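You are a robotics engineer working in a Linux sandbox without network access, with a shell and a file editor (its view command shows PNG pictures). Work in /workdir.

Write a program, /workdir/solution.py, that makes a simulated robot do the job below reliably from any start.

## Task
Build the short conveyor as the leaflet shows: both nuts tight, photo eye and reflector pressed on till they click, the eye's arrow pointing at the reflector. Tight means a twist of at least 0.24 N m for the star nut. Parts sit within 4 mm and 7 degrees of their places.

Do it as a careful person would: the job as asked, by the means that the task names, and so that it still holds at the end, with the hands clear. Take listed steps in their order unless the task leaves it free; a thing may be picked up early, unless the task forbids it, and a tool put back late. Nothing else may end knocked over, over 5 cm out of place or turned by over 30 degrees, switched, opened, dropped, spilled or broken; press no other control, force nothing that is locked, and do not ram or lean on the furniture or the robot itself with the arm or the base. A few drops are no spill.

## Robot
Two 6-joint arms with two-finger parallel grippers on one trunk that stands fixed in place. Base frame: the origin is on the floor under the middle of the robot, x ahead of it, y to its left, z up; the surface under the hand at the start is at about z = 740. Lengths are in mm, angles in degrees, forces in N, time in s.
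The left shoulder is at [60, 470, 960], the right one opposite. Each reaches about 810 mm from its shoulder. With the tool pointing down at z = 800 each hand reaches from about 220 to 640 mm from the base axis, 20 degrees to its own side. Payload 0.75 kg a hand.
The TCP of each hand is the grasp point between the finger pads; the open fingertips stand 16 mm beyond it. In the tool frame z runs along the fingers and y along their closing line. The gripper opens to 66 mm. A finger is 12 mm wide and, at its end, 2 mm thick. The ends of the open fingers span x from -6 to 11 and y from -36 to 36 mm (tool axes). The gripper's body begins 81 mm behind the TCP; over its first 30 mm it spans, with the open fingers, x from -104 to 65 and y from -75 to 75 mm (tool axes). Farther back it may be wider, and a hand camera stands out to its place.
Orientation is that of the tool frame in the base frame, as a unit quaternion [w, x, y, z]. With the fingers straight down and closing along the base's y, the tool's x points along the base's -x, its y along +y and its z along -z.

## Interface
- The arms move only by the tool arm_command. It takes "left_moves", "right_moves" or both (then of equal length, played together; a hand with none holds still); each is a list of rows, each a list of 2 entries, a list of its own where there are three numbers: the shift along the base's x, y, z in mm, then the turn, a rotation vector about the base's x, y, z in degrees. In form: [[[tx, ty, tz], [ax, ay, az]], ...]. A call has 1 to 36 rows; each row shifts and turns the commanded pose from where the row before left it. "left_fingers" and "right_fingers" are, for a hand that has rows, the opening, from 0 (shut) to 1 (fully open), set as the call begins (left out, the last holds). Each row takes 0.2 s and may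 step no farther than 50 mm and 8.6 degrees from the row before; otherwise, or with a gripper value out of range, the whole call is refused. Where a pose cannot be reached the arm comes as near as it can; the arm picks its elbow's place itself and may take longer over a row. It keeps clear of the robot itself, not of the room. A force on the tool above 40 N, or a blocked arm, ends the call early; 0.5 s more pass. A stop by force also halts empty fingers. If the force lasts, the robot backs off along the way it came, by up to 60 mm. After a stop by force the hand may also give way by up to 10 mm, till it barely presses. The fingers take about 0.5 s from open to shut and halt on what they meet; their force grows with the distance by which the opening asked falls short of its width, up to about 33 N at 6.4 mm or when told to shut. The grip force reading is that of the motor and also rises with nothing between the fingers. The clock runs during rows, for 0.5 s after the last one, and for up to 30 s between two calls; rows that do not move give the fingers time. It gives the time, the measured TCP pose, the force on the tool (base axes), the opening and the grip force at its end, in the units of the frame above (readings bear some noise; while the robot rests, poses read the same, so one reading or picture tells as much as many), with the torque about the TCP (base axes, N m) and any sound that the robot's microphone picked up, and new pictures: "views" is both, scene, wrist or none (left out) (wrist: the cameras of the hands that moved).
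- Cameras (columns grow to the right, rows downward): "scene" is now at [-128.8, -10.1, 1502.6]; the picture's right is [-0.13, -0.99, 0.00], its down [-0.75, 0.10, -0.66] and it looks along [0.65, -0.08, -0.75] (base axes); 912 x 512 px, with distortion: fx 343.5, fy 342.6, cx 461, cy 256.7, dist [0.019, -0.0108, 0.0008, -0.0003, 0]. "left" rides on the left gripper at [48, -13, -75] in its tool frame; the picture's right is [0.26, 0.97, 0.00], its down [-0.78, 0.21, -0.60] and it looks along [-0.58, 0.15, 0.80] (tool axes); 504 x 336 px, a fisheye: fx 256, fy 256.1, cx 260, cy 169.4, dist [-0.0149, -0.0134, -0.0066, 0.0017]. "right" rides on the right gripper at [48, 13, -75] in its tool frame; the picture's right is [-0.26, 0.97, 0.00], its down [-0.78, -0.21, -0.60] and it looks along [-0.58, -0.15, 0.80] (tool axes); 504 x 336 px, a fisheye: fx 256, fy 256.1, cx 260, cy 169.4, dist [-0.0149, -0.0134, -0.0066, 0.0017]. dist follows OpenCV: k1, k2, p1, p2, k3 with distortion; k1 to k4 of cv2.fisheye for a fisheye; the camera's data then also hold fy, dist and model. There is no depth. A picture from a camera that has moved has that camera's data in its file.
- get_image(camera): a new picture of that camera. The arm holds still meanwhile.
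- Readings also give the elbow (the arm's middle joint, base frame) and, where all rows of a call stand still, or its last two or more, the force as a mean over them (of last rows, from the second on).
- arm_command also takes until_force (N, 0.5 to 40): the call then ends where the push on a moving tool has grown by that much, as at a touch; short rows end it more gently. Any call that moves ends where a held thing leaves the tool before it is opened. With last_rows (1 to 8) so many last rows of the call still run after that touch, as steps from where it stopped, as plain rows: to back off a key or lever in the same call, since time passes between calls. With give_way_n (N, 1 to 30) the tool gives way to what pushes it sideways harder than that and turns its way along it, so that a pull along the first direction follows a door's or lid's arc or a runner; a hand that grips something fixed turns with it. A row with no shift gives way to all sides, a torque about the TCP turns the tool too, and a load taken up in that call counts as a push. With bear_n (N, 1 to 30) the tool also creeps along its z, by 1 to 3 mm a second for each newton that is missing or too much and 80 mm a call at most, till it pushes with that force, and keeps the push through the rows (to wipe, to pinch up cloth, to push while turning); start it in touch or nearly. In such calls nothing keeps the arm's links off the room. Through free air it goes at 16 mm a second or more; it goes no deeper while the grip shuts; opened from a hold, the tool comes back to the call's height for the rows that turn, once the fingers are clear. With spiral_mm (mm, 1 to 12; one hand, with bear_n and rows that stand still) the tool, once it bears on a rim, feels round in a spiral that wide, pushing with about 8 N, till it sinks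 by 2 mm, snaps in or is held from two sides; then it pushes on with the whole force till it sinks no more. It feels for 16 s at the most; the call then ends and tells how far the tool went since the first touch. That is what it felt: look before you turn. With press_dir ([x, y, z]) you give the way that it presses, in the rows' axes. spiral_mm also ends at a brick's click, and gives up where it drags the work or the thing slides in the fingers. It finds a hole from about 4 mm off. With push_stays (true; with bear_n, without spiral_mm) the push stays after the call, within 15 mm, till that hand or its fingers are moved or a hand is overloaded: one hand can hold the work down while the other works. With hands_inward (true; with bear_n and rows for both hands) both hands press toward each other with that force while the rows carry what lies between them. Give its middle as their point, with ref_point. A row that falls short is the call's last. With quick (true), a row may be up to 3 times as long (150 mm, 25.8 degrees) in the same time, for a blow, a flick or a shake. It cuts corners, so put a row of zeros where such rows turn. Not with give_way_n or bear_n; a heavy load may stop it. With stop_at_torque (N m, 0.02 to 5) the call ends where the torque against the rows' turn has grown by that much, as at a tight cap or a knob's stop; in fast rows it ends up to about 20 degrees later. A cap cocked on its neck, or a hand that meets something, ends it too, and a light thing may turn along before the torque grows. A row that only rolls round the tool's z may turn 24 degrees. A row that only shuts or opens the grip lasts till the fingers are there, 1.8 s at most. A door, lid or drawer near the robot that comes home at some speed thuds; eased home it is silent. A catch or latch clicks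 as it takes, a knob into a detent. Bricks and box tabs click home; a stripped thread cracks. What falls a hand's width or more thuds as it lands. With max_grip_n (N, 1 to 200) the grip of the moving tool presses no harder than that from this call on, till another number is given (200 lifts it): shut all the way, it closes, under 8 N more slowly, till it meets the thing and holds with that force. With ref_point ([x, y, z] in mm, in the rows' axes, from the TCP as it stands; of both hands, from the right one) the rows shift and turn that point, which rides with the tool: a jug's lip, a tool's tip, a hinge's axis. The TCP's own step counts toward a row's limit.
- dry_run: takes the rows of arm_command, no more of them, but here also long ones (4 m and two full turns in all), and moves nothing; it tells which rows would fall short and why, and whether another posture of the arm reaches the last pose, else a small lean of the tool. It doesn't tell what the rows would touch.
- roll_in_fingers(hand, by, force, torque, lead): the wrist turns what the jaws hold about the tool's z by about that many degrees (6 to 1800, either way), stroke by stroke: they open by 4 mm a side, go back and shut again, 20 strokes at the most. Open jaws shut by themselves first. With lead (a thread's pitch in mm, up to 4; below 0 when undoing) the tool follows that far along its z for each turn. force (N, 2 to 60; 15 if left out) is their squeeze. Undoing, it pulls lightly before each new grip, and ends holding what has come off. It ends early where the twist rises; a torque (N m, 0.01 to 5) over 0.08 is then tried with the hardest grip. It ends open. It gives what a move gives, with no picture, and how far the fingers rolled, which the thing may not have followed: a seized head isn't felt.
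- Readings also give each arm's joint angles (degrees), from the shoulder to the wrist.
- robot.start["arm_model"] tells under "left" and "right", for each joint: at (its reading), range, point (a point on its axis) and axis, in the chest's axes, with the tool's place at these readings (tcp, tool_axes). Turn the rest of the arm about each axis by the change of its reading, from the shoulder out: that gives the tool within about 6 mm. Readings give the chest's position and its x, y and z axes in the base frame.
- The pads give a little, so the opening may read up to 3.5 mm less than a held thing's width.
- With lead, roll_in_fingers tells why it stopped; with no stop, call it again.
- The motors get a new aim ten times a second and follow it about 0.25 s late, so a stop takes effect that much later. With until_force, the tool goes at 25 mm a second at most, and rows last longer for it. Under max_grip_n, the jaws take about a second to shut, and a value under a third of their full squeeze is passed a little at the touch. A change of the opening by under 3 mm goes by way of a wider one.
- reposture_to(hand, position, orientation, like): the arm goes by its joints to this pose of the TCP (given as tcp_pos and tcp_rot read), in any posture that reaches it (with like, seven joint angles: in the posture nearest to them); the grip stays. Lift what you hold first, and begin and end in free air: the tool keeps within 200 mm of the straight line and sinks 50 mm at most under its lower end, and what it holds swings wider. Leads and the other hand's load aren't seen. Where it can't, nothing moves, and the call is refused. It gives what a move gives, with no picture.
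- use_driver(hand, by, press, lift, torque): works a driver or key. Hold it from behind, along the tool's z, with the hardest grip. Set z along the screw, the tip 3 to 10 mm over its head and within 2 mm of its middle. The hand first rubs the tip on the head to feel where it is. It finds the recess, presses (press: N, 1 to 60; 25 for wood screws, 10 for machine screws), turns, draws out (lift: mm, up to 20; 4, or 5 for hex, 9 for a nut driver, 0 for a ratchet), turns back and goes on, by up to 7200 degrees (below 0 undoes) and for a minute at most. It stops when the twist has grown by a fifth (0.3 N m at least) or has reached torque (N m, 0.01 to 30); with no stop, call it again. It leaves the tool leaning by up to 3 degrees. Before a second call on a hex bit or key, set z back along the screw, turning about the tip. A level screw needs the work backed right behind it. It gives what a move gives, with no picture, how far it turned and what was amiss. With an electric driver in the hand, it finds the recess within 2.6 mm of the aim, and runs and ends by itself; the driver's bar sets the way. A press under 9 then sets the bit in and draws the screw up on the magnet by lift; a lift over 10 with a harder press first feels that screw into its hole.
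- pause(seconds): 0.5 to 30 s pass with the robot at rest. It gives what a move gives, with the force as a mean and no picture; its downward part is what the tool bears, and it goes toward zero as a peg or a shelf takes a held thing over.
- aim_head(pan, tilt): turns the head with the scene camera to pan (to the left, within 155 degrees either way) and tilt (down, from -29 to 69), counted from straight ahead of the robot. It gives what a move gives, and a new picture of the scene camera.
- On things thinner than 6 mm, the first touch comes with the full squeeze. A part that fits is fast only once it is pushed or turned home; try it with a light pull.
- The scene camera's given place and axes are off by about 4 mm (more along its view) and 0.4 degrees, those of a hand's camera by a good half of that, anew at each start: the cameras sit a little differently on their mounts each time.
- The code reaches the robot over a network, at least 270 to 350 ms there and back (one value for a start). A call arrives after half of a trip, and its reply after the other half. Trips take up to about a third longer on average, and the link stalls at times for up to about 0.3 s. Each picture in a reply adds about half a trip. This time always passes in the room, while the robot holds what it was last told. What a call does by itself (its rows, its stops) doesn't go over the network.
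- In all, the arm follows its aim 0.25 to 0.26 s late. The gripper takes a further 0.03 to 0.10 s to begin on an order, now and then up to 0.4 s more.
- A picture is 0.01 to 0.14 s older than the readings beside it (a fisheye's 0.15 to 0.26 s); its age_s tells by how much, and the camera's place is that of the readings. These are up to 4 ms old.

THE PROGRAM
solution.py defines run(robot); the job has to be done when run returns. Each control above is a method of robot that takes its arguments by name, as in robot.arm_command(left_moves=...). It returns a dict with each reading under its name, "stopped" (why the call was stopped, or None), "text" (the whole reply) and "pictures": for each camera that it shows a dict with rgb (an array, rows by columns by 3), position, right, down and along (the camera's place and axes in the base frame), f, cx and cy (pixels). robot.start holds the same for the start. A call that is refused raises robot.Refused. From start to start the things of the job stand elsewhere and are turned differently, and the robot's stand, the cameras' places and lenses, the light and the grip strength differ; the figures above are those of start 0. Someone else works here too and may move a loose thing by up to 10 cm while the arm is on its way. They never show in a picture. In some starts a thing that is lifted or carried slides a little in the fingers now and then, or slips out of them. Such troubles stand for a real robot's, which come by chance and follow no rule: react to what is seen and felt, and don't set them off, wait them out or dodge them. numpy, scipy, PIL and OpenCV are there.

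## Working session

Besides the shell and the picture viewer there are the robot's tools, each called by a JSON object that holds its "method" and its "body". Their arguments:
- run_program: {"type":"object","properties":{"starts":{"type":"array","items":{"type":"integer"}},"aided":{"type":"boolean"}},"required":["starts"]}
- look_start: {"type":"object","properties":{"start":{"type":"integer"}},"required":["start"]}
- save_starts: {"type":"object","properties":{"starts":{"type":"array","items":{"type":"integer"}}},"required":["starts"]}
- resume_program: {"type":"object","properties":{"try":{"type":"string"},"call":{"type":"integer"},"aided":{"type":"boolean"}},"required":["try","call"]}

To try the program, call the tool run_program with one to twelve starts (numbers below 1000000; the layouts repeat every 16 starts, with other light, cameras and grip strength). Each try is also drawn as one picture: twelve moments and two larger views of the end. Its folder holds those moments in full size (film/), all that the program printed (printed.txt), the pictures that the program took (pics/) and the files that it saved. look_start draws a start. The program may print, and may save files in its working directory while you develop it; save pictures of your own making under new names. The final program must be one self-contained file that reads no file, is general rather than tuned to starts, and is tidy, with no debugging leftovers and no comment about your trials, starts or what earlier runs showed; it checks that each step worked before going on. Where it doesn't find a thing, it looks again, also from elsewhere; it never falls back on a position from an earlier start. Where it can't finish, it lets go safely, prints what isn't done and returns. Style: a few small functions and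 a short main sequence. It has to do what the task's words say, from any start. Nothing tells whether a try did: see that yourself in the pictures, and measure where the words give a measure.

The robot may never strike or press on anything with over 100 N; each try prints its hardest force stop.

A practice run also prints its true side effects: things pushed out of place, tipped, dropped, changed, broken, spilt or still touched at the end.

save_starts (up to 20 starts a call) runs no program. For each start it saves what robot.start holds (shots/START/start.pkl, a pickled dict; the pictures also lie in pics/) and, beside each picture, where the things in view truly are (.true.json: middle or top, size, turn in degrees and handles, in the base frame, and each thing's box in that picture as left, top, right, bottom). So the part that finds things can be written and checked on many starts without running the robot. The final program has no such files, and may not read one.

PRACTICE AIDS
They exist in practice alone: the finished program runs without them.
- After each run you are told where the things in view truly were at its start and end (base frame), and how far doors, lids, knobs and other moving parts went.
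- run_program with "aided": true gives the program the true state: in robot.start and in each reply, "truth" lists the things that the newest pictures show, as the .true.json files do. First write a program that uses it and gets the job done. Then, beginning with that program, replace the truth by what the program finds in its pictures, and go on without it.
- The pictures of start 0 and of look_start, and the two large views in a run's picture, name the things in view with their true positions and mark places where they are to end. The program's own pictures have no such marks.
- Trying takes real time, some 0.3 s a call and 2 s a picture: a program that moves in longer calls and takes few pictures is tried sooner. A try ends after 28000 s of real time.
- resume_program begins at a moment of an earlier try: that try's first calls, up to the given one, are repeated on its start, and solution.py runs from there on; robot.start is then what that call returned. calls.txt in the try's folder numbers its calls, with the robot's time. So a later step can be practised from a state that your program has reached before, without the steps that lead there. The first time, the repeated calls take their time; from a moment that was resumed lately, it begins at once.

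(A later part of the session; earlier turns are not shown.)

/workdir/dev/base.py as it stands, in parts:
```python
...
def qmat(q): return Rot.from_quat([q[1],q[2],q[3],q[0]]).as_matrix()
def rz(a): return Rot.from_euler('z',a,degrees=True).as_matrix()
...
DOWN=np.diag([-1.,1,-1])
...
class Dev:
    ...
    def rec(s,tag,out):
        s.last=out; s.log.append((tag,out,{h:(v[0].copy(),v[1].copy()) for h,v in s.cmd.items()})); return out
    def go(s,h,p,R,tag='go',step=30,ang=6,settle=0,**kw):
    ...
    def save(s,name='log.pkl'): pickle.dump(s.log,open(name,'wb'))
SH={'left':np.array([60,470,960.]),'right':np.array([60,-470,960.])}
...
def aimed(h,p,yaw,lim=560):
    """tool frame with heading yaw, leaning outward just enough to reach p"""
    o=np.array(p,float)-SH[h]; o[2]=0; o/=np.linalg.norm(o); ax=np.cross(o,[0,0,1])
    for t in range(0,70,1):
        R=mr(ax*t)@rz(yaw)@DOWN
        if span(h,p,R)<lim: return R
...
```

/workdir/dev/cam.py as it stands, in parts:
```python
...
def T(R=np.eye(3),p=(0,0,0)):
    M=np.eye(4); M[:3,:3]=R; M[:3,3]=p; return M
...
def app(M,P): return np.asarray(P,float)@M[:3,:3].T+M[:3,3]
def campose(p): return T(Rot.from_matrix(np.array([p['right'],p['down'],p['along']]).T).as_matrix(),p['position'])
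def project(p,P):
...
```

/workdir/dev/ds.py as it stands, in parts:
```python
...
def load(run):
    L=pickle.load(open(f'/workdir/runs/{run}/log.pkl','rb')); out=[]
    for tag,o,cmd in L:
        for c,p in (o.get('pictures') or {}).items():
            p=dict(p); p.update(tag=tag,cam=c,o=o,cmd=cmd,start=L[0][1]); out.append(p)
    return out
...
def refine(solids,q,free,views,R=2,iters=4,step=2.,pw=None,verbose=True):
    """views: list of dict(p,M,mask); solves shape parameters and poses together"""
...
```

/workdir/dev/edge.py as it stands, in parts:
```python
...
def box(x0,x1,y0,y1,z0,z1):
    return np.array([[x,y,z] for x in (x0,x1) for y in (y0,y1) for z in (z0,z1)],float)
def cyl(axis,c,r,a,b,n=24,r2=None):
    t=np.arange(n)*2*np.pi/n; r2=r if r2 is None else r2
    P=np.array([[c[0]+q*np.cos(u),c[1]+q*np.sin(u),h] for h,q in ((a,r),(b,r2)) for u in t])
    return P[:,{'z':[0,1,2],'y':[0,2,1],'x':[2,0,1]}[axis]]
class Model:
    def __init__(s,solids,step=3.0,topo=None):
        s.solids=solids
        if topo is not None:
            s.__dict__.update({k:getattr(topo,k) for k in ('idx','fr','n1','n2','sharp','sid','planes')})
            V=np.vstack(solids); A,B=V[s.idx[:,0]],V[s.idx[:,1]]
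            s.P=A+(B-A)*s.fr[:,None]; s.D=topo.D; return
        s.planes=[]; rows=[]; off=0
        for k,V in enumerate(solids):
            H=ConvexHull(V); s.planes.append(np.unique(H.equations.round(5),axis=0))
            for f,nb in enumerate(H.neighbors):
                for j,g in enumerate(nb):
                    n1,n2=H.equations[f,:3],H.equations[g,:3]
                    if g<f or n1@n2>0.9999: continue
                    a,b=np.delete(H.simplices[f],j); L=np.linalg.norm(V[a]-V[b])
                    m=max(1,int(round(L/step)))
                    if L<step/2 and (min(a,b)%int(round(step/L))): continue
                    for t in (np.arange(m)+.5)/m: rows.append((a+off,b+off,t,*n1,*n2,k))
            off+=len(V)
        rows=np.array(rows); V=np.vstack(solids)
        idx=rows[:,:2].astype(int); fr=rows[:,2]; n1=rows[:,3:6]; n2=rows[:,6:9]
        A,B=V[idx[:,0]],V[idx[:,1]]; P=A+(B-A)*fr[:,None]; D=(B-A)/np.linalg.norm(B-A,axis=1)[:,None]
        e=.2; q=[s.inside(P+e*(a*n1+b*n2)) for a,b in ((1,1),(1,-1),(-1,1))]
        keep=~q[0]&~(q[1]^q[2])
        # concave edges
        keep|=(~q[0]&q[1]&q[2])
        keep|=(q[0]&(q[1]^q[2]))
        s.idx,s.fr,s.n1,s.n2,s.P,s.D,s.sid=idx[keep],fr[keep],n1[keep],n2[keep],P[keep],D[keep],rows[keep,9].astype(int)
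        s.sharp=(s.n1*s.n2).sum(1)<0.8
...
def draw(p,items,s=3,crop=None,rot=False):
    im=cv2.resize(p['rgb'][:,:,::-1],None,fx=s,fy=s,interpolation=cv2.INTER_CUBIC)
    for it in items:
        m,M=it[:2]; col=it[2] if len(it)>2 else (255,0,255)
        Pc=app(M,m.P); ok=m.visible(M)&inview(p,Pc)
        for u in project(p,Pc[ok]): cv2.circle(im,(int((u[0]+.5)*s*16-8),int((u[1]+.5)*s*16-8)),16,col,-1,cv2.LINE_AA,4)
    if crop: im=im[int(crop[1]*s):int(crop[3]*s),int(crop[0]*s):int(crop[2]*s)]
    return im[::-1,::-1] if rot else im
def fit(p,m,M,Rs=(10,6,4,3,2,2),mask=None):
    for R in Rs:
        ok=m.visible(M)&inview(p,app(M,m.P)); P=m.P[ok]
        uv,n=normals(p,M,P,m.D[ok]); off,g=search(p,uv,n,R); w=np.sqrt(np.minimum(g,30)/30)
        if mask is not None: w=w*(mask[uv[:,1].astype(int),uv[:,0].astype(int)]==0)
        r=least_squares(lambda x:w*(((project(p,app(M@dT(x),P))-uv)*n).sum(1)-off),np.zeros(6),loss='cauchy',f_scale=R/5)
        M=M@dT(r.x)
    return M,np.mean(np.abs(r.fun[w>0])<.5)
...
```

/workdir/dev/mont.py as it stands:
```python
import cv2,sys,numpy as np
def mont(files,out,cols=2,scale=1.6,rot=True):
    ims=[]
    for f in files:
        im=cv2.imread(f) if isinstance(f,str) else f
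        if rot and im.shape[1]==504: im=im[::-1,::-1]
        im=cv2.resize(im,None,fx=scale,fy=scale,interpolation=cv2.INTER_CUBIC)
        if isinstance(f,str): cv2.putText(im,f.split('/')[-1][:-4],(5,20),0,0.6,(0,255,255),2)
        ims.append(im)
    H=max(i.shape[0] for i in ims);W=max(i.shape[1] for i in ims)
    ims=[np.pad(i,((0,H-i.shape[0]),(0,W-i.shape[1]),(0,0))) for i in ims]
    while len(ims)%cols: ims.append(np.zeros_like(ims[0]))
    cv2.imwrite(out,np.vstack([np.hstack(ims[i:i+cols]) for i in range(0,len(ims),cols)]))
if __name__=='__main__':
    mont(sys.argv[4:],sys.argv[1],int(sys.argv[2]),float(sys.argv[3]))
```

View /tmp/a.png

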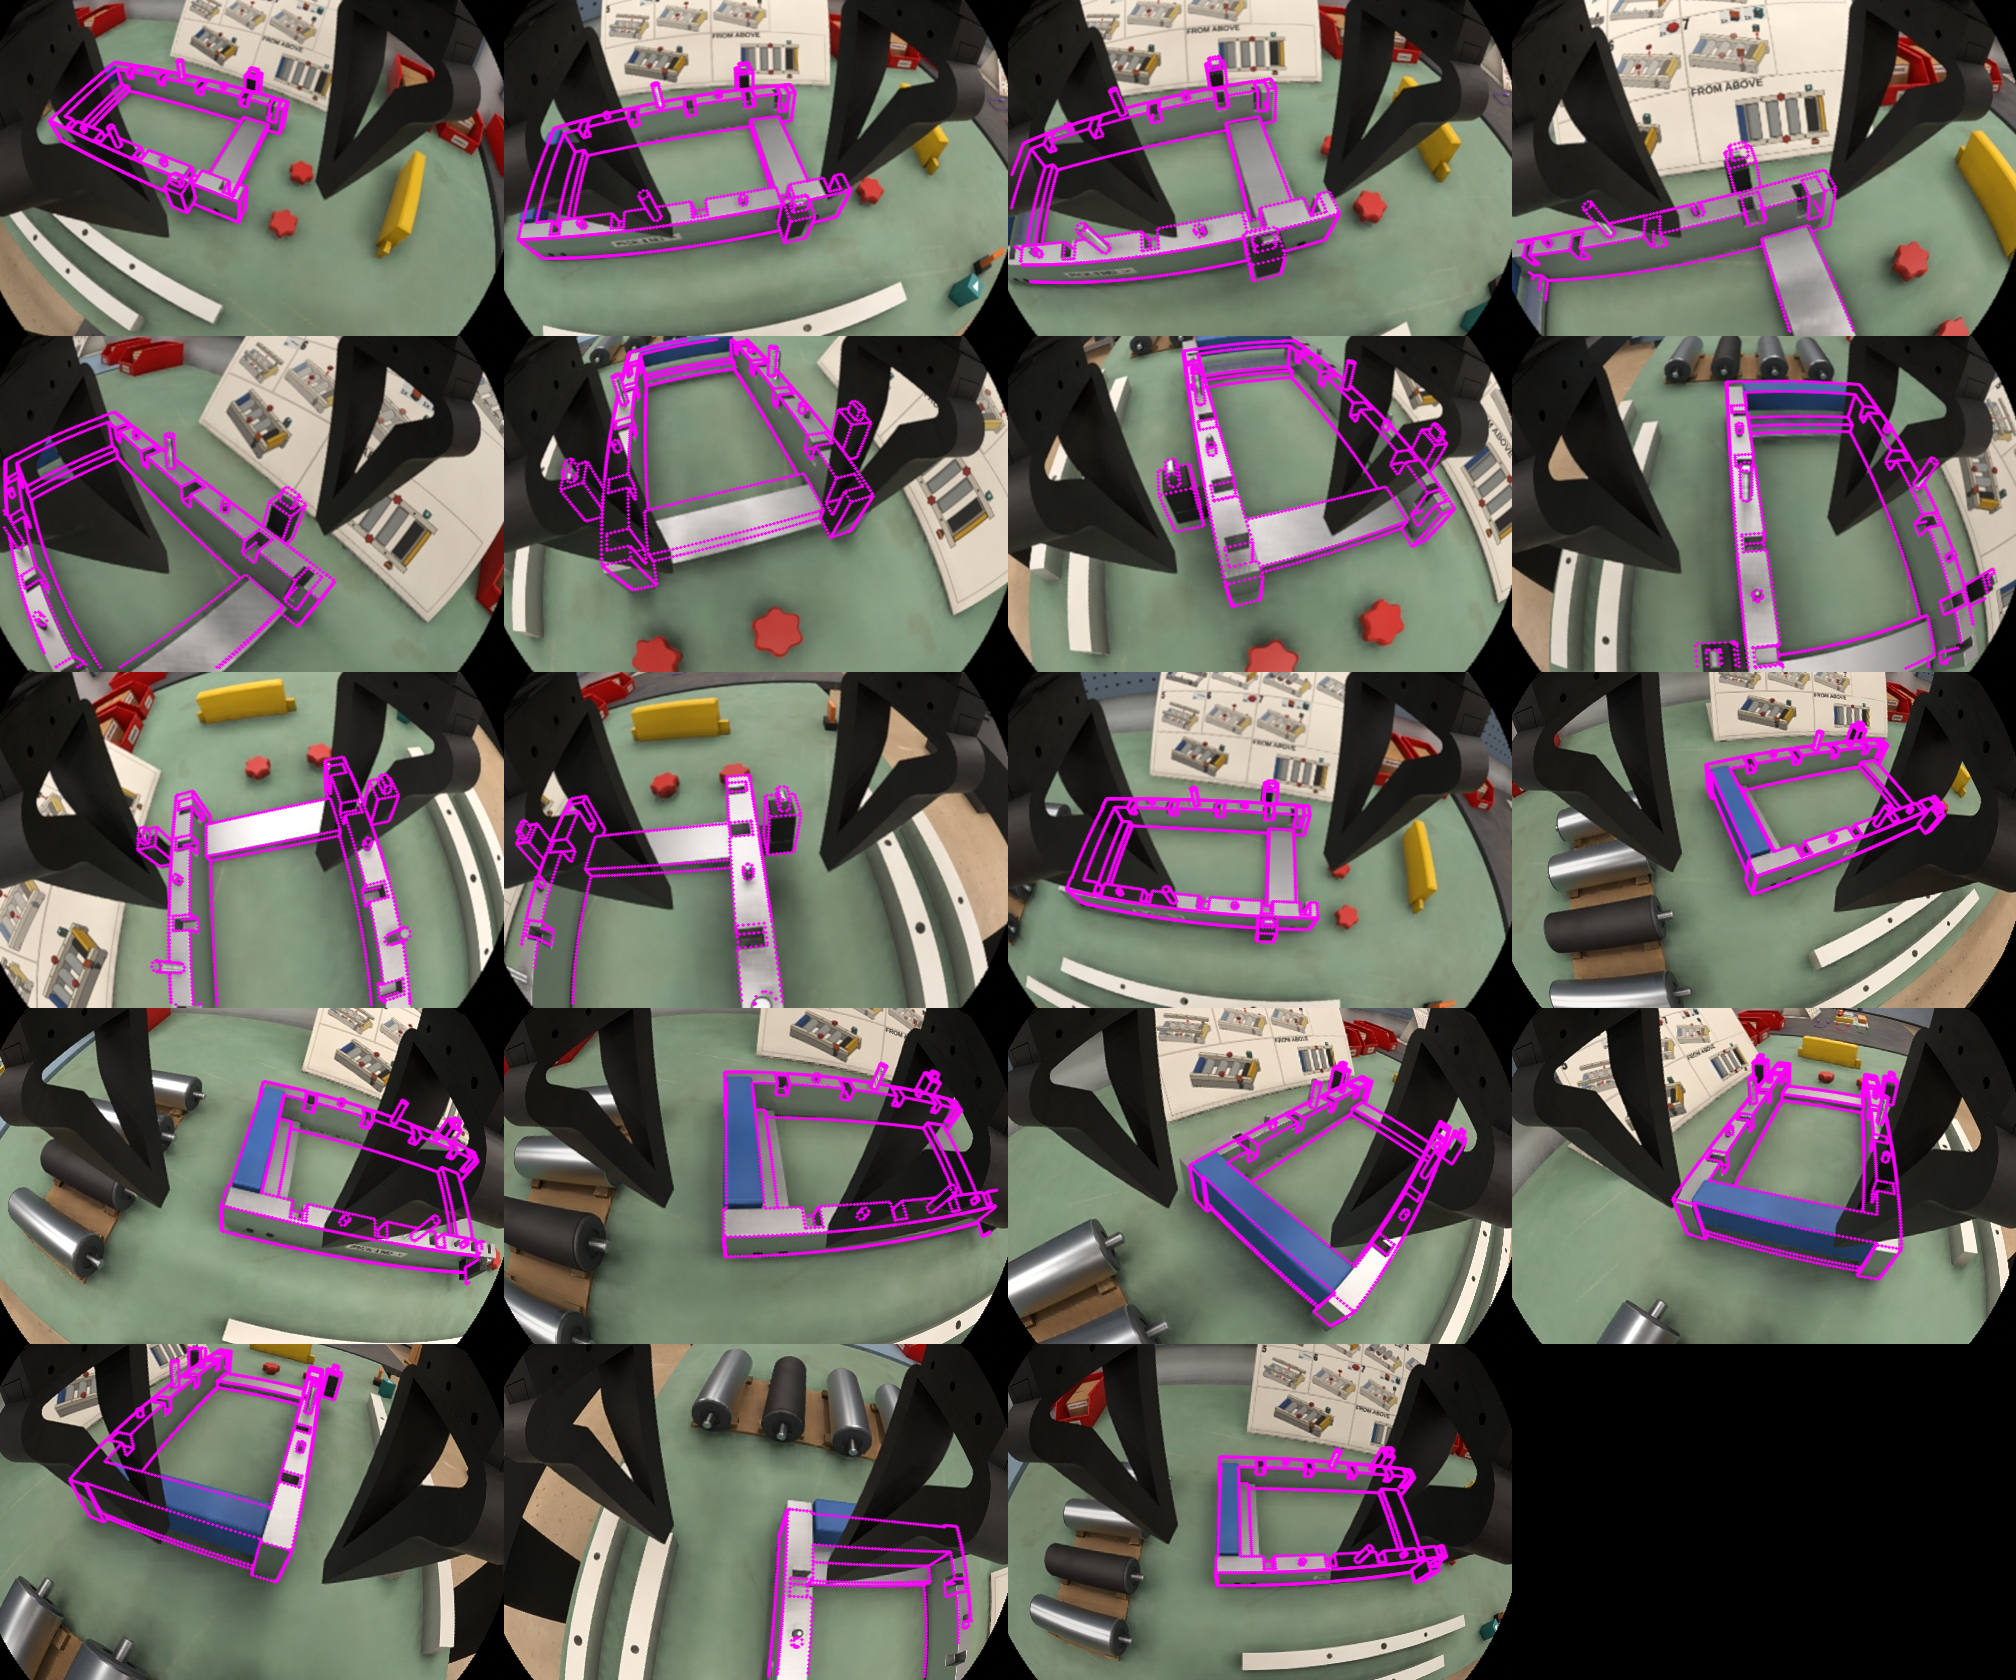

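```bash
cd /workdir/dev; cat > shapes.py <<'EOF'
from edge import *
def frame_solids(q):
    q=type('Q',(),q); S=[]
    slots=[(q.s0+k*q.sp,q.sw,q.sz) for k in range(4)]+[(q.e,q.ew,q.ez)]
    for g in (1,-1):
        def B(x0,x1,y0,y1,z0,z1): S.append(box(x0,x1,g*y0,g*y1,z0,z1))
        B(-175,175,q.sy,q.yo,0,q.h); x=-175
        for c,w,z in slots:
            B(x,c-w,q.yi,q.yo,0,q.h); B(c-w,c+w,q.yi,q.yo,0,z); x=c+w
        B(x,175,q.yi,q.yo,0,q.h)
        S.append(cyl('z',(0,g*q.ym),q.sr,q.h,q.sh))
        for x in (-q.pin,q.pin): S.append(cyl('z',(x,g*q.ym),q.pr,q.h,q.ph))
        B(q.px-q.pw,q.px+q.pw,q.py0,q.py1,q.pz0,q.pz1); B(q.tx-q.tw,q.tx+q.tw,q.ty0,q.ty1,q.pz1,q.tz)
    S+=[box(q.c0,q.c1,-q.yi,q.yi,q.cz0,q.cz),box(q.d0,q.d1,-q.yi,q.yi,q.dz0,q.dz),box(q.b0,q.b1,-q.yi,q.yi,q.bz0,q.bz)]
    return S
EOF
cat > t3.py <<'EOF'
from ds import *
from shapes import frame_solids
q,views=pickle.load(open('/tmp/v.pkl','rb'))
q.update(ym=80,tx=114,cz0=6,dz0=6,cz=14,dz=14,bz0=32,pz1=66,tz=76,py1=114,py0=98)
free=list(q)
for R in (4,3,2):
    refine(frame_solids,q,free,views,R=R,iters=3,step=3.)
    m=Model(frame_solids(q))
    if R>2:
      for v in views:
        M,sc=fit(v['p'],m,v['M'],(8,6,4,3,2),v['mask']); v['M'],v['sc']=M,sc
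    print([round(float(v['sc']),2) for v in views])
    vs=views
pickle.dump((q,views),open('/tmp/v2.pkl','wb'))
mont([draw(views[i]['p'],[(m,views[i]['M'])],3,crop=(60,20,400,260),rot=True) for i in (2,4,6,15)],'/tmp/a.png',2,1,rot=False)
EOF
time python3 t3.py
```

```text
med 0.545 yo=90.81(0.02) yi=71.18(0.01) h=49.15(0.03) s0=-114.03(0.03) sp=76.02(0.01) sw=5.78(0.01) sy=85.63(0.02) sz=33.39(0.05) e=160.75(0.05) ew=6.46(0.04) ey=86.00(1.79) ez=18.48(0.14) pin=76.22(0.03) pr=2.64(0.02) ph=57.27(0.05) sr=3.35(0.01) sh=82.96(0.06) px=114.02(0.03) pw=9.12(0.02) py0=99.15(0.03) py1=115.14(0.03) pz0=29.09(0.11) pz1=64.94(0.05) tw=5.92(0.03) ty0=104.45(0.04) ty1=108.88(0.04) tz=75.45(0.05) c0=117.32(0.03) c1=157.20(0.03) cz=10.95(0.05) b0=-173.63(0.03) b1=-147.29(0.03) bz=51.49(0.05) d0=-169.50(0.05) d1=-130.90(0.06) dz=12.68(0.06) bz0=28.29(0.09) ym=81.10(0.02) tx=114.27(0.04) cz0=9.68(0.07) dz0=3.01(0.09)
[0.64, 0.65, 0.68, 0.67, 0.71, 0.76, 0.64, 0.81, 0.63, 0.74, 0.67, 0.7, 0.71, 0.74, 0.66, 0.68, 0.74, 0.76, 0.79, 0.7, 0.69, 0.78, 0.68, 0.67, 0.75, 0.67, 0.72, 0.62, 0.65, 0.6, 0.64, 0.66, 0.74, 0.65, 0.64, 0.75, 0.73, 0.78]
med 0.359 yo=91.47(0.01) yi=71.79(0.01) h=48.21(0.03) s0=-113.99(0.03) sp=76.02(0.01) sw=5.62(0.01) sy=86.22(0.02) sz=32.33(0.05) e=161.16(0.05) ew=6.51(0.05) ey=86.00(1.79) ez=18.48(0.18) pin=76.10(0.02) pr=2.69(0.01) ph=56.74(0.06) sr=3.21(0.02) sh=82.07(0.06) px=113.94(0.02) pw=8.78(0.02) py0=99.89(0.03) py1=115.49(0.03) pz0=27.62(0.09) pz1=64.00(0.05) tw=5.74(0.04) ty0=105.34(0.04) ty1=109.70(0.04) tz=74.41(0.05) c0=119.91(0.02) c1=159.56(0.02) cz=9.29(0.04) b0=-173.92(0.03) b1=-148.03(0.03) bz=53.81(0.05) d0=-168.64(0.05) d1=-131.46(0.07) dz=11.98(0.06) bz0=26.91(0.06) ym=81.66(0.02) tx=114.65(0.04) cz0=9.27(0.04) dz0=0.95(0.08)
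[0.79, 0.69, 0.76, 0.82, 0.79, 0.8, 0.7, 0.81, 0.81, 0.88, 0.76, 0.8, 0.68, 0.73, 0.79, 0.75, 0.78, 0.68, 0.75, 0.78, 0.72, 0.8, 0.83, 0.78, 0.81, 0.69, 0.62, 0.8, 0.69, 0.77, 0.75, 0.71, 0.73, 0.77, 0.78, 0.8, 0.75, 0.82]
med 0.266 yo=91.73(0.01) yi=71.96(0.01) h=46.72(0.04) s0=-113.99(0.03) sp=76.06(0.01) sw=5.60(0.01) sy=86.45(0.02) sz=30.81(0.05) e=161.04(0.06) ew=6.39(0.06) ey=86.00(1.79) ez=18.14(0.18) pin=76.13(0.02) pr=2.74(0.02) ph=55.59(0.06) sr=3.31(0.02) sh=80.69(0.06) px=114.10(0.02) pw=8.72(0.02) py0=100.21(0.03) py1=115.63(0.03) pz0=25.86(0.09) pz1=62.56(0.05) tw=5.52(0.04) ty0=105.51(0.04) ty1=110.03(0.04) tz=73.03(0.06) c0=120.26(0.02) c1=160.02(0.02) cz=7.67(0.04) b0=-174.09(0.03) b1=-148.36(0.03) bz=53.42(0.05) d0=-168.59(0.06) d1=-131.43(0.08) dz=10.78(0.07) bz0=25.57(0.06) ym=81.90(0.02) tx=114.72(0.05) cz0=7.67(0.04) dz0=-0.00(0.09)
[0.79, 0.69, 0.76, 0.82, 0.79, 0.8, 0.7, 0.81, 0.81, 0.88, 0.76, 0.8, 0.68, 0.73, 0.79, 0.75, 0.78, 0.68, 0.75, 0.78, 0.72, 0.8, 0.83, 0.78, 0.81, 0.69, 0.62, 0.8, 0.69, 0.77, 0.75, 0.71, 0.73, 0.77, 0.78, 0.8, 0.75, 0.82]
real	0m48.780s
user	1m26.267s
sys	0m0.722s
```

View /tmp/a.png

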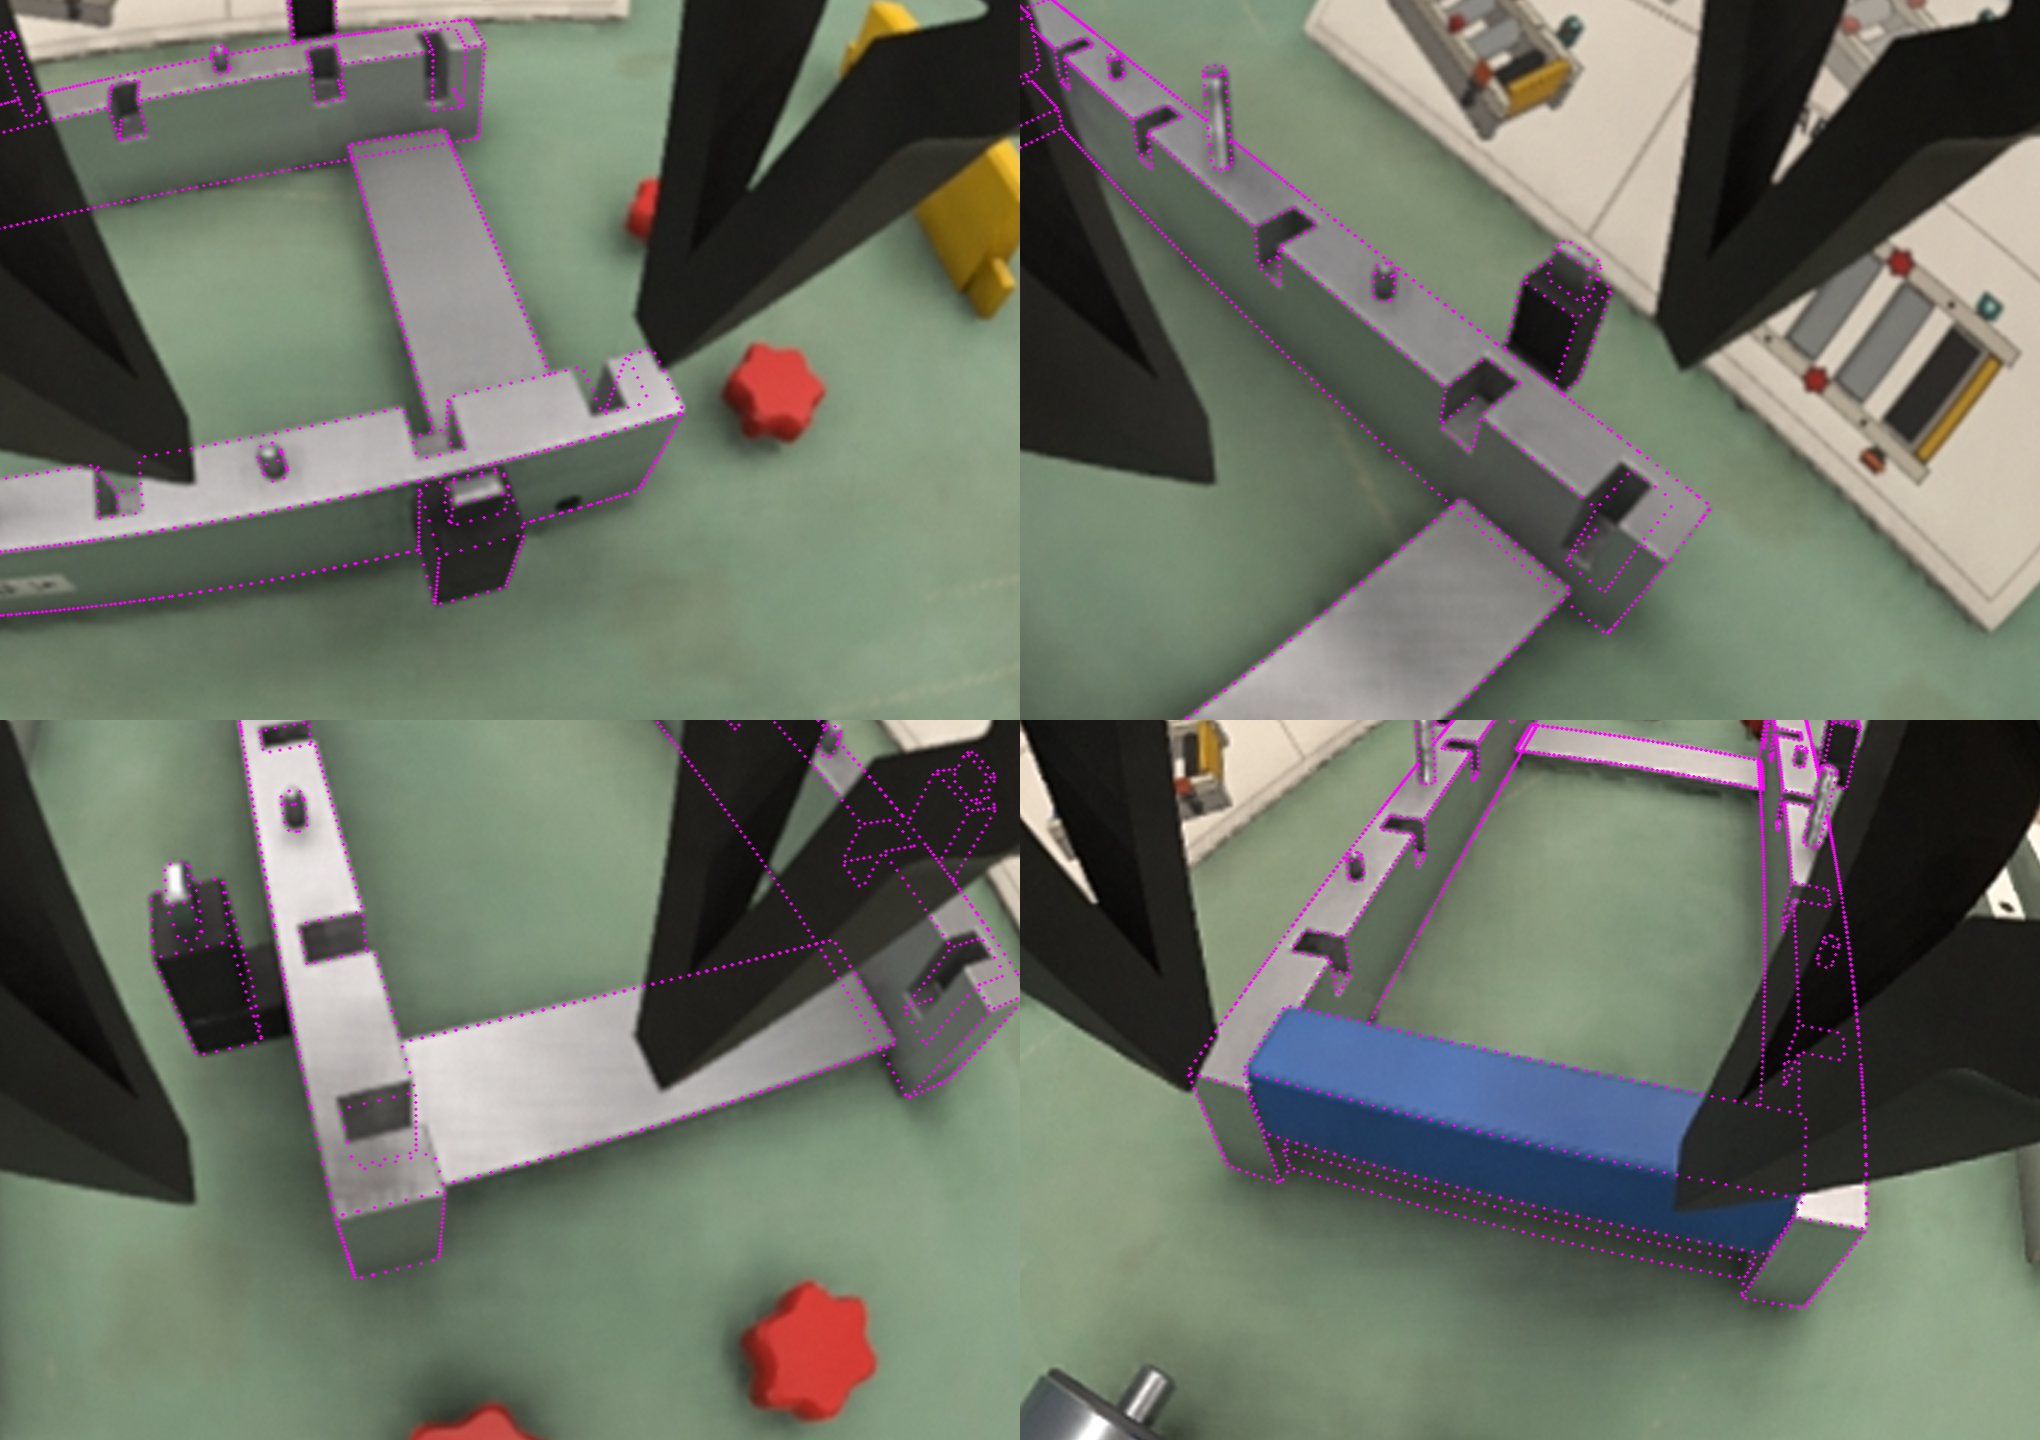

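```bash
cd /workdir/dev; sed -i 's/^        keep|=(q\[0\]&(q\[1\]^q\[2\]))/        keep|=(q[0]\&(q[1]^q[2])); keep\&=P[:,2]>floor/; s/def __init__(s,solids,step=3.0,topo=None):/def __init__(s,solids,step=3.0,topo=None,floor=None):\n        floor=FLOOR[0] if floor is None else floor/; s/^class Model:/FLOOR=[0.5]\nclass Model:/' edge.py
cat > t4.py <<'EOF'
from ds import *
from shapes import frame_solids
q,views=pickle.load(open('/tmp/v2.pkl','rb'))
dz=50-q['h']
for k in 'h sz ez ph sh pz0 pz1 tz cz bz dz bz0'.split(): q[k]+=dz
q.update(e=156,ew=5,cz0=0,dz0=0,ez=22)
for v in views: v['M']=v['M']@T(p=(0,0,-dz))
free=[k for k in q if k not in ('h','cz0','dz0','ey')]
for R in (3,2,2):
    refine(frame_solids,q,free,views,R=R,iters=3,step=2.)
m=Model(frame_solids(q))
for v in views:
    M,sc=fit(v['p'],m,v['M'],(4,3,2),v['mask']); v['M'],v['sc']=M,sc
print([round(float(v['sc']),2) for v in views])
pickle.dump((q,views),open('/tmp/v3.pkl','wb'))
ims=[]
for i,pt in ((6,(114,-108,66)),(3,(114,108,66)),(4,(156,80,45)),(9,(0,-82,70)),(3,(0,82,70)),(7,(76,-82,55))):
    v=views[i]; c=project(v['p'],app(v['M'],np.array([pt])))[0].astype(int); c=np.clip(c,35,[469,301])
    ims.append(draw(v['p'],[],7,crop=(c[0]-35,c[1]-35,c[0]+35,c[1]+35),rot=True))
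mont(ims,'/tmp/a.png',3,1,rot=False)
EOF
time python3 t4.py
```

```text
med 0.241 yo=91.91(0.01) yi=72.13(0.01) s0=-114.00(0.02) sp=76.10(0.01) sw=5.61(0.01) sy=86.61(0.02) sz=34.04(0.03) e=156.30(0.02) ew=4.80(0.02) ez=24.09(0.07) pin=76.20(0.02) pr=2.69(0.01) ph=59.19(0.04) sr=3.27(0.01) sh=83.91(0.04) px=114.18(0.02) pw=8.73(0.01) py0=100.26(0.02) py1=115.71(0.02) pz0=29.22(0.06) pz1=65.93(0.03) tw=5.21(0.03) ty0=105.75(0.03) ty1=110.16(0.03) tz=76.13(0.04) c0=120.35(0.02) c1=160.09(0.02) cz=10.94(0.02) b0=-174.25(0.02) b1=-148.45(0.02) bz=56.92(0.03) d0=-168.24(0.05) d1=-131.50(0.06) dz=14.20(0.05) bz0=28.96(0.04) ym=82.02(0.01) tx=114.47(0.03)
med 0.224 yo=91.92(0.01) yi=72.14(0.01) s0=-113.99(0.02) sp=76.08(0.01) sw=5.60(0.01) sy=86.62(0.02) sz=34.06(0.03) e=156.28(0.02) ew=4.78(0.02) ez=24.21(0.08) pin=76.18(0.02) pr=2.72(0.01) ph=59.48(0.04) sr=3.38(0.01) sh=83.94(0.04) px=114.17(0.02) pw=8.70(0.01) py0=100.28(0.02) py1=115.70(0.02) pz0=29.14(0.06) pz1=65.91(0.03) tw=5.06(0.03) ty0=105.66(0.03) ty1=110.21(0.04) tz=76.21(0.04) c0=120.34(0.02) c1=160.09(0.02) cz=10.91(0.02) b0=-174.27(0.02) b1=-148.46(0.02) bz=56.99(0.03) d0=-168.50(0.06) d1=-131.72(0.07) dz=14.47(0.05) bz0=29.06(0.04) ym=82.07(0.02) tx=114.31(0.03)
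med 0.221 yo=91.92(0.01) yi=72.14(0.01) s0=-113.99(0.02) sp=76.08(0.01) sw=5.60(0.01) sy=86.61(0.02) sz=34.13(0.03) e=156.26(0.02) ew=4.78(0.02) ez=24.23(0.08) pin=76.15(0.02) pr=2.71(0.01) ph=59.68(0.04) sr=3.47(0.01) sh=83.89(0.04) px=114.17(0.02) pw=8.69(0.01) py0=100.25(0.02) py1=115.68(0.02) pz0=29.07(0.06) pz1=65.93(0.03) tw=4.99(0.03) ty0=105.61(0.03) ty1=110.24(0.04) tz=76.26(0.04) c0=120.34(0.02) c1=160.11(0.02) cz=10.90(0.02) b0=-174.29(0.02) b1=-148.45(0.02) bz=57.00(0.03) d0=-168.63(0.06) d1=-131.94(0.07) dz=14.85(0.05) bz0=29.12(0.04) ym=82.10(0.02) tx=114.23(0.03)
[0.85, 0.84, 0.84, 0.89, 0.88, 0.83, 0.9, 0.84, 0.83, 0.88, 0.86, 0.88, 0.82, 0.82, 0.89, 0.85, 0.88, 0.69, 0.82, 0.86, 0.86, 0.86, 0.91, 0.88, 0.86, 0.7, 0.79, 0.85, 0.82, 0.86, 0.87, 0.84, 0.85, 0.86, 0.83, 0.89, 0.79, 0.86]
real	0m26.703s
user	0m47.565s
sys	0m0.859s
```

View /tmp/a.png

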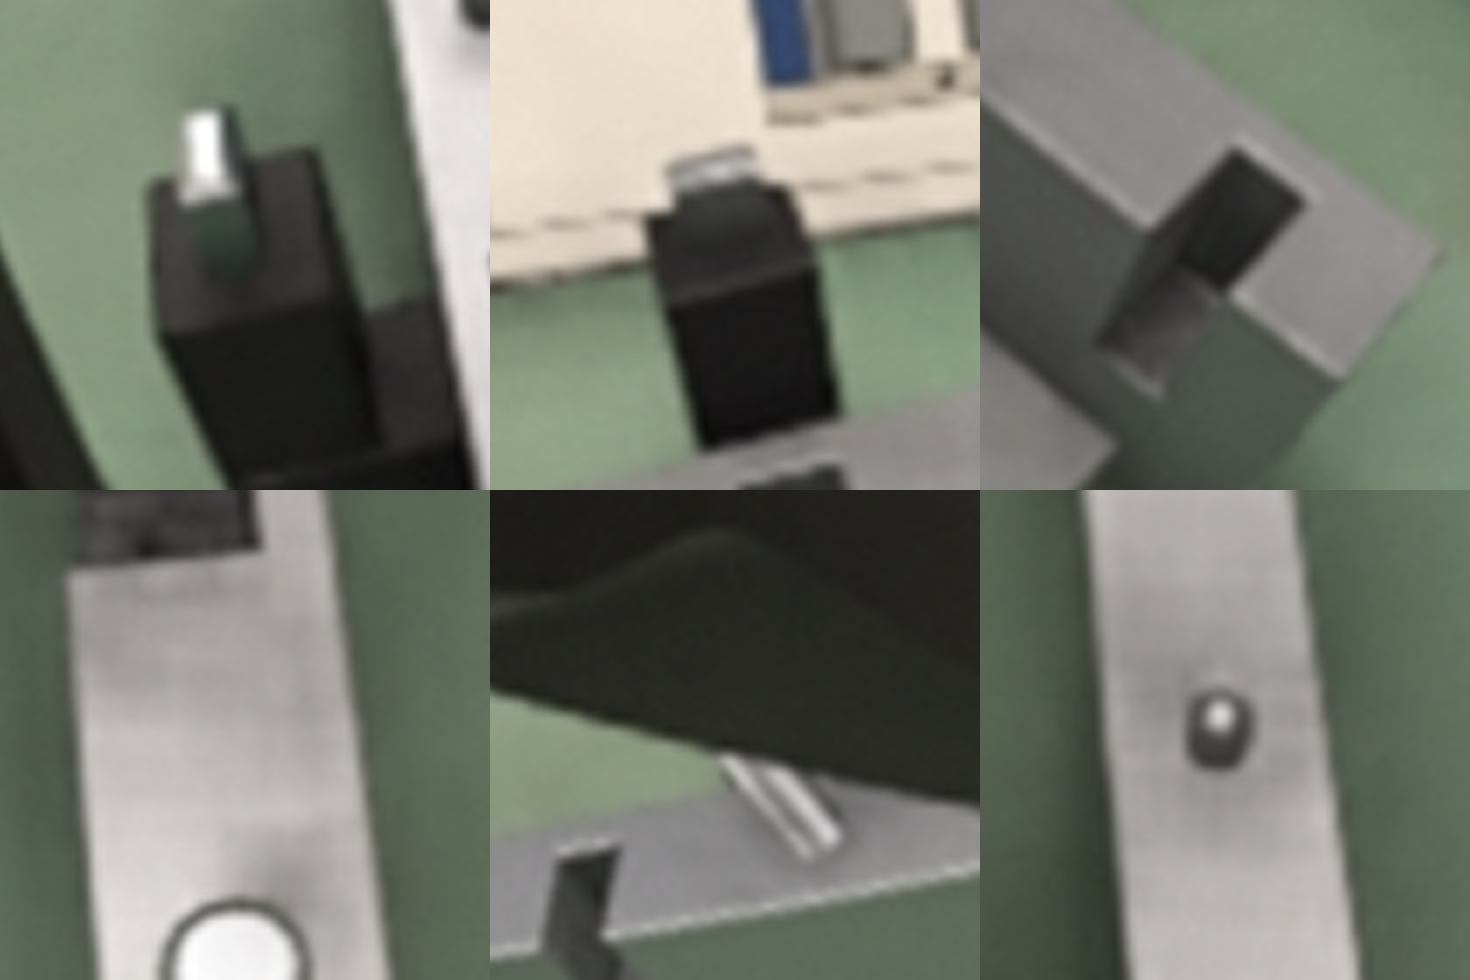

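```bash
cd /workdir/dev; cat > t5.py <<'EOF'
from ds import *
q,views=pickle.load(open('/tmp/v3.pkl','rb'))
for run in ('006_start0','006_start1'):
  for h in ('right','left'):
    V=[v for v in views if v['run']==run and v['p']['cam']==h and v['sc']>.75]
    am=V[0]['p']['start']['arm_model'][h]; print(run,h)
    for v in V:
        o=v['p']['o']; J=np.array(o[h+'_joint angles']); p,R=fk(am,J); Tr=T(qmat(o[h+'_tcp_rot']),o[h+'_tcp_pos'])
        X=inv(Tr)@campose(v['p'])
        Tt=v['W']@inv(v['M'])@inv(X)
        def res(d):
            p2,R2=fk(am,J+np.insert(d,2,0)); return np.r_[p2-p+Tr[:3,3]-Tt[:3,3],3*rv(R2@R.T@Tr[:3,:3]@Tt[:3,:3].T)]
        d=least_squares(res,np.zeros(6)).x
        print(np.delete(J,2),'fk',p-Tr[:3,3],'X',X[:3,3],'dp',Tt[:3,3]-Tr[:3,3],'dq',d)
EOF
python3 t5.py
```

```text
006_start0 right
[ 29.1   8.8 103.7   1.   67.9 -10.8] fk [-0.11 -0.26 -0.4 ] X [ 48.03  13.09 -75.68] dp [-5.49 -8.71  7.5 ] dq [ 1.11 -3.15  2.74 -3.79 -1.29  2.64]
[43.7 26.6 82.7  0.1 70.3 43.4] fk [-0.16  0.4   0.65] X [ 48.15  12.95 -75.72] dp [-0.33 -4.41  4.68] dq [ 1.07 -1.76  2.05 -3.61 -1.57 -1.79]
[35.3 28.4 86.8  0.1 63.9 35.1] fk [-0.24  0.05 -0.21] X [ 48.02  12.65 -75.56] dp [-5.76 14.18  7.08] dq [ 3.27 -0.81 -0.   -3.9  -0.62  2.53]
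[27.3 44.7 58.4  0.4 65.2 27.3] fk [ 0.13 -0.07 -0.26] X [ 47.92  12.73 -75.48] dp [-11.51   7.55   3.47] dq [ 2.38 -2.18  3.5  -3.87 -1.78  1.54]
[ 25.4  44.9  57.6   1.2  68.6 -35. ] fk [ 0.37 -0.09  0.5 ] X [ 48.06  12.98 -75.69] dp [-2.27  4.95  1.72] dq [ 1.75 -1.67  3.03 -3.82 -3.33  1.86]
[ 21.4  42.2  67.4   1.3  73.5 -68.9] fk [-0.21  0.03  0.07] X [ 47.72  13.17 -75.73] dp [2.29 6.27 2.58] dq [ 1.72 -1.18  1.62 -3.22 -3.04  2.66]
[ 28.1  31.2  87.9   1.2  63.9 -62.5] fk [ 0.37 -0.49  0.4 ] X [ 47.72  13.16 -75.56] dp [12.17 -2.4   1.29] dq [ 0.37  0.57 -1.33 -3.48 -0.78  0.05]
[ 38.9  38.9  67.3   1.2  75.1 -61.4] fk [0.01 0.06 0.49] X [ 47.48  12.83 -75.68] dp [ 1.45 -7.81  0.19] dq [ 0.51 -1.97  3.53 -3.47 -3.11  0.81]
[ 36.2  42.5  56.9  -0.9  65.3 116.4] fk [-0.35  0.03  0.56] X [ 47.46  12.14 -75.98] dp [-1.77  7.61  3.22] dq [ 1.75 -0.25  0.14 -3.55 -0.94 -0.45]
[ 40.3  40.3  70.5  -1.2  71.  120.8] fk [0.41 0.07 0.21] X [ 47.82  12.09 -75.26] dp [9.57 9.05 3.84] dq [ 1.4   0.69 -1.95 -3.72 -1.08  0.9 ]
[40.7 18.7 78.4  0.  84.3 21.2] fk [ 0.2  -0.42 -0.76] X [ 48.31  12.94 -75.17] dp [ 1.46  5.95 -0.4 ] dq [ 2.11 -0.16  0.39 -3.77 -1.85  3.21]
006_start0 left
[45.8 25.9 77.   0.9 77.   6.2] fk [ 0.32 -0.22  0.35] X [ 46.65 -12.43 -74.77] dp [-5.42  0.95  3.01] dq [-0.91 -1.49  1.92  3.19 -1.05  2.46]
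[49.9 38.4 61.9 -0.1 79.4 49.7] fk [-0.37  0.09 -0.08] X [ 47.2  -12.79 -74.33] dp [-3.05  2.66  3.79] dq [-1.29 -1.54  2.08  3.64 -1.03 -0.33]
[45.3 43.  61.3  0.4 75.7 25.4] fk [ 0.26  0.51 -0.06] X [ 46.94 -12.25 -73.98] dp [-3.3  -2.9   2.17] dq [-0.67 -0.88  1.27  3.2  -1.2   2.64]
[ 36.6  44.4  57.8   1.3  70.2 -23.7] fk [ 0.23  0.44 -0.47] X [ 47.55 -12.03 -74.48] dp [-6.12 -2.57  1.23] dq [-0.35 -1.03  1.77  2.82 -0.86  3.94]
[ 33.9  44.4  56.5   1.3  70.1 -56.4] fk [-0.22 -0.12 -0.09] X [ 47.63 -12.23 -74.4 ] dp [-4.08 -2.02  1.43] dq [-0.55 -1.2   2.11  2.94 -1.53  4.1 ]
[ 40.2  44.   63.1   1.2  75.7 -50.2] fk [ 0.41  0.3  -0.16] X [ 47.86 -11.69 -74.48] dp [8.55 1.16 3.3 ] dq [-1.81 -0.6   0.52  3.16 -1.97  1.45]
[50.  32.5 56.9  0.5 88.5 30.2] fk [0.28 0.09 0.05] X [ 47.03 -12.45 -74.49] dp [-3.52 -2.2  -2.78] dq [-0.77 -0.65  1.73  3.19 -1.6   3.74]
006_start1 right
[45.7 17.3 91.   1.2 71.7  5.7] fk [-0.19  0.22 -0.22] X [ 48.21  13.34 -74.78] dp [ 4.14 -5.    4.02] dq [ 0.18 -1.11  0.87 -2.37 -0.95  1.04]
[55.6 39.3 60.7  0.2 75.5 55.3] fk [-0.3   0.16  0.49] X [ 48.52  13.44 -75.39] dp [ 4.81 -3.76  2.66] dq [ 0.25 -1.04  1.45 -2.54 -1.41 -1.79]
[48.4 39.7 66.4  0.4 72.9 48.2] fk [-0.07  0.36  0.55] X [ 48.6   13.4  -75.19] dp [-2.72 13.45  4.65] dq [ 2.06  0.21 -1.24 -2.51 -0.74  1.38]
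[38.8 45.4 58.5  0.6 52.4 38.4] fk [-0.06  0.57  0.49] X [ 48.36  13.61 -74.99] dp [-7.66  6.31  2.21] dq [ 1.45 -0.03 -0.59 -2.19  1.43  0.75]
[ 37.   45.7  58.3   2.1  56.  -24. ] fk [-0.44 -0.04 -0.54] X [ 48.18  13.11 -74.98] dp [1.73 8.79 2.24] dq [ 1.09  0.76 -1.62 -2.02 -0.23  0.54]
[ 34.6  45.9  56.5   1.6  78.  -55.7] fk [-0.18  0.26 -0.2 ] X [ 47.96  13.05 -75.03] dp [ 3.53 11.37  0.08] dq [ 1.55  0.66 -1.24 -2.29 -1.42  2.41]
[ 50.2  45.   57.1   1.5  67.9 -50. ] fk [-0.2   0.25 -0.01] X [ 47.77  12.51 -75.1 ] dp [-1.08 -2.08  0.26] dq [ 0.69 -0.24  0.33 -2.31  0.33  0.91]
[ 46.7  44.8  58.2  -1.6  44.8 127.7] fk [ 0.08 -0.22 -0.51] X [ 49.35  13.19 -74.86] dp [-2.51  0.31 -1.14] dq [ 0.59 -1.    2.56 -2.06 -2.7  -1.69]
[ 52.   45.7  57.5  -1.6  67.4 132.5] fk [-0.36 -0.05 -0.33] X [ 49.    12.88 -75.11] dp [ 2.69 -1.31  1.1 ] dq [ 0.58 -1.55  3.03 -2.86 -3.48  0.43]
[53.6 32.2 58.1  0.7 88.6 34.1] fk [0.22 0.14 0.14] X [ 48.56  13.65 -75.2 ] dp [ 6.45  4.41 -3.07] dq [ 0.66  0.79 -0.72 -2.46 -1.3   1.79]
006_start1 left
[ 35.8   6.1 107.3   0.8  66.9  -4. ] fk [-0.06  0.05  0.07] X [ 47.26 -13.   -74.46] dp [-7.66  8.76  5.78] dq [-1.66 -3.54  3.45  2.43 -1.76  3.35]
[42.1 16.7 98.3  0.  65.  41.7] fk [-0.08 -0.24 -0.13] X [ 47.45 -13.38 -74.2 ] dp [-4.33  3.21  2.96] dq [-0.94 -2.17  2.7   2.34 -2.26 -0.13]
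[36.7 23.  96.6  0.4 60.5 16.6] fk [-0.13  0.2  -0.07] X [ 47.42 -13.22 -74.48] dp [-6.92 -3.74  5.29] dq [ 0.06 -1.87  1.96  2.25 -1.58  4.98]
[ 27.   31.2  81.    1.1  68.6 -33.4] fk [-0.08 -0.35  0.59] X [ 47.1  -12.81 -74.38] dp [-6.06 -3.22  0.25] dq [-0.26 -1.76  3.06  2.49 -2.9   4.65]
[ 24.   32.7  76.5   1.   72.  -66. ] fk [-0.26  0.17 -0.48] X [ 46.93 -12.52 -74.49] dp [-3.21 -2.24 -0.79] dq [-0.57 -1.32  2.51  2.55 -2.63  4.25]
[ 30.2  25.4  95.4   1.   61.9 -60.2] fk [-0.19  0.2  -0.29] X [ 46.86 -12.85 -74.07] dp [11.13  1.25  1.61] dq [-1.91  0.52 -1.22  2.62 -0.63  1.4 ]
[ 44.5  27.1  87.8  -1.1  65.8 124.7] fk [-0.26 -0.35  0.1 ] X [ 48.31 -13.06 -74.51] dp [-3.65  0.63  2.41] dq [-0.18 -0.76  0.77  1.11 -0.07  3.33]
[42.  11.5 88.9  0.3 81.7 22.1] fk [-0.15 -0.01 -0.09] X [ 47.22 -13.45 -74.35] dp [-3.49 -1.83  0.92] dq [-0.63 -1.47  1.88  2.37 -2.19  2.78]
```

```bash
cd /workdir; cat > solution.py <<'EOF'
import sys, os
sys.path.insert(0,'/workdir/dev')
from base import *
def run(robot):
    d=Dev(robot); d.log.append(('start',robot.start,None))
    t0=time.time()
    d.go('left',[200,560,1050],rz(20)@DOWN)
    h='right'
    c=np.array([t for t in robot.start['truth'] if 'frame' in t['name']][0]['centre'])
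    p=np.array([c[0]-110,c[1]-110,870.]); R=rz(20)@DOWN
    rad=p-SH[h]; rad[2]=0; rad/=np.linalg.norm(rad); tan=np.cross([0,0,1],rad)
    d.go(h,p,R,tag='first',views='wrist',step=45,ang=8)
    for k in range(2): d.rec('wait',robot.get_image(camera=h))
    robot.pause(seconds=5); d.rec('wait',robot.get_image(camera=h))
    for name,u in (('tan',tan),('rad',rad),('up',np.array([0,0,1.]))):
        for s in [4]*5+[-4]*7+[4]*4:
            p=p+u*s; d.go(h,p,R,tag=name,views='wrist',settle=2)
    for s in [1.5]*3+[-1.5]*5+[1.5]*3:
        R=rz(s)@R; d.go(h,p,R,tag='yaw',views='wrist',settle=2)
    rng=np.random.default_rng(0)
    for k in range(20):
        while True:
            p=np.array([c[0]+rng.uniform(-160,-30),c[1]+rng.uniform(-250,-50),rng.uniform(860,940)]); R=aimed(h,p,rng.uniform(0,80))
            if R is not None and R[2,2]<-.9: break
        d.go(h,p,R,tag='rand',views='wrist',settle=3,step=45,ang=8)
    print('real',time.time()-t0)
    d.save()
EOF
```

```text
(no output)
```

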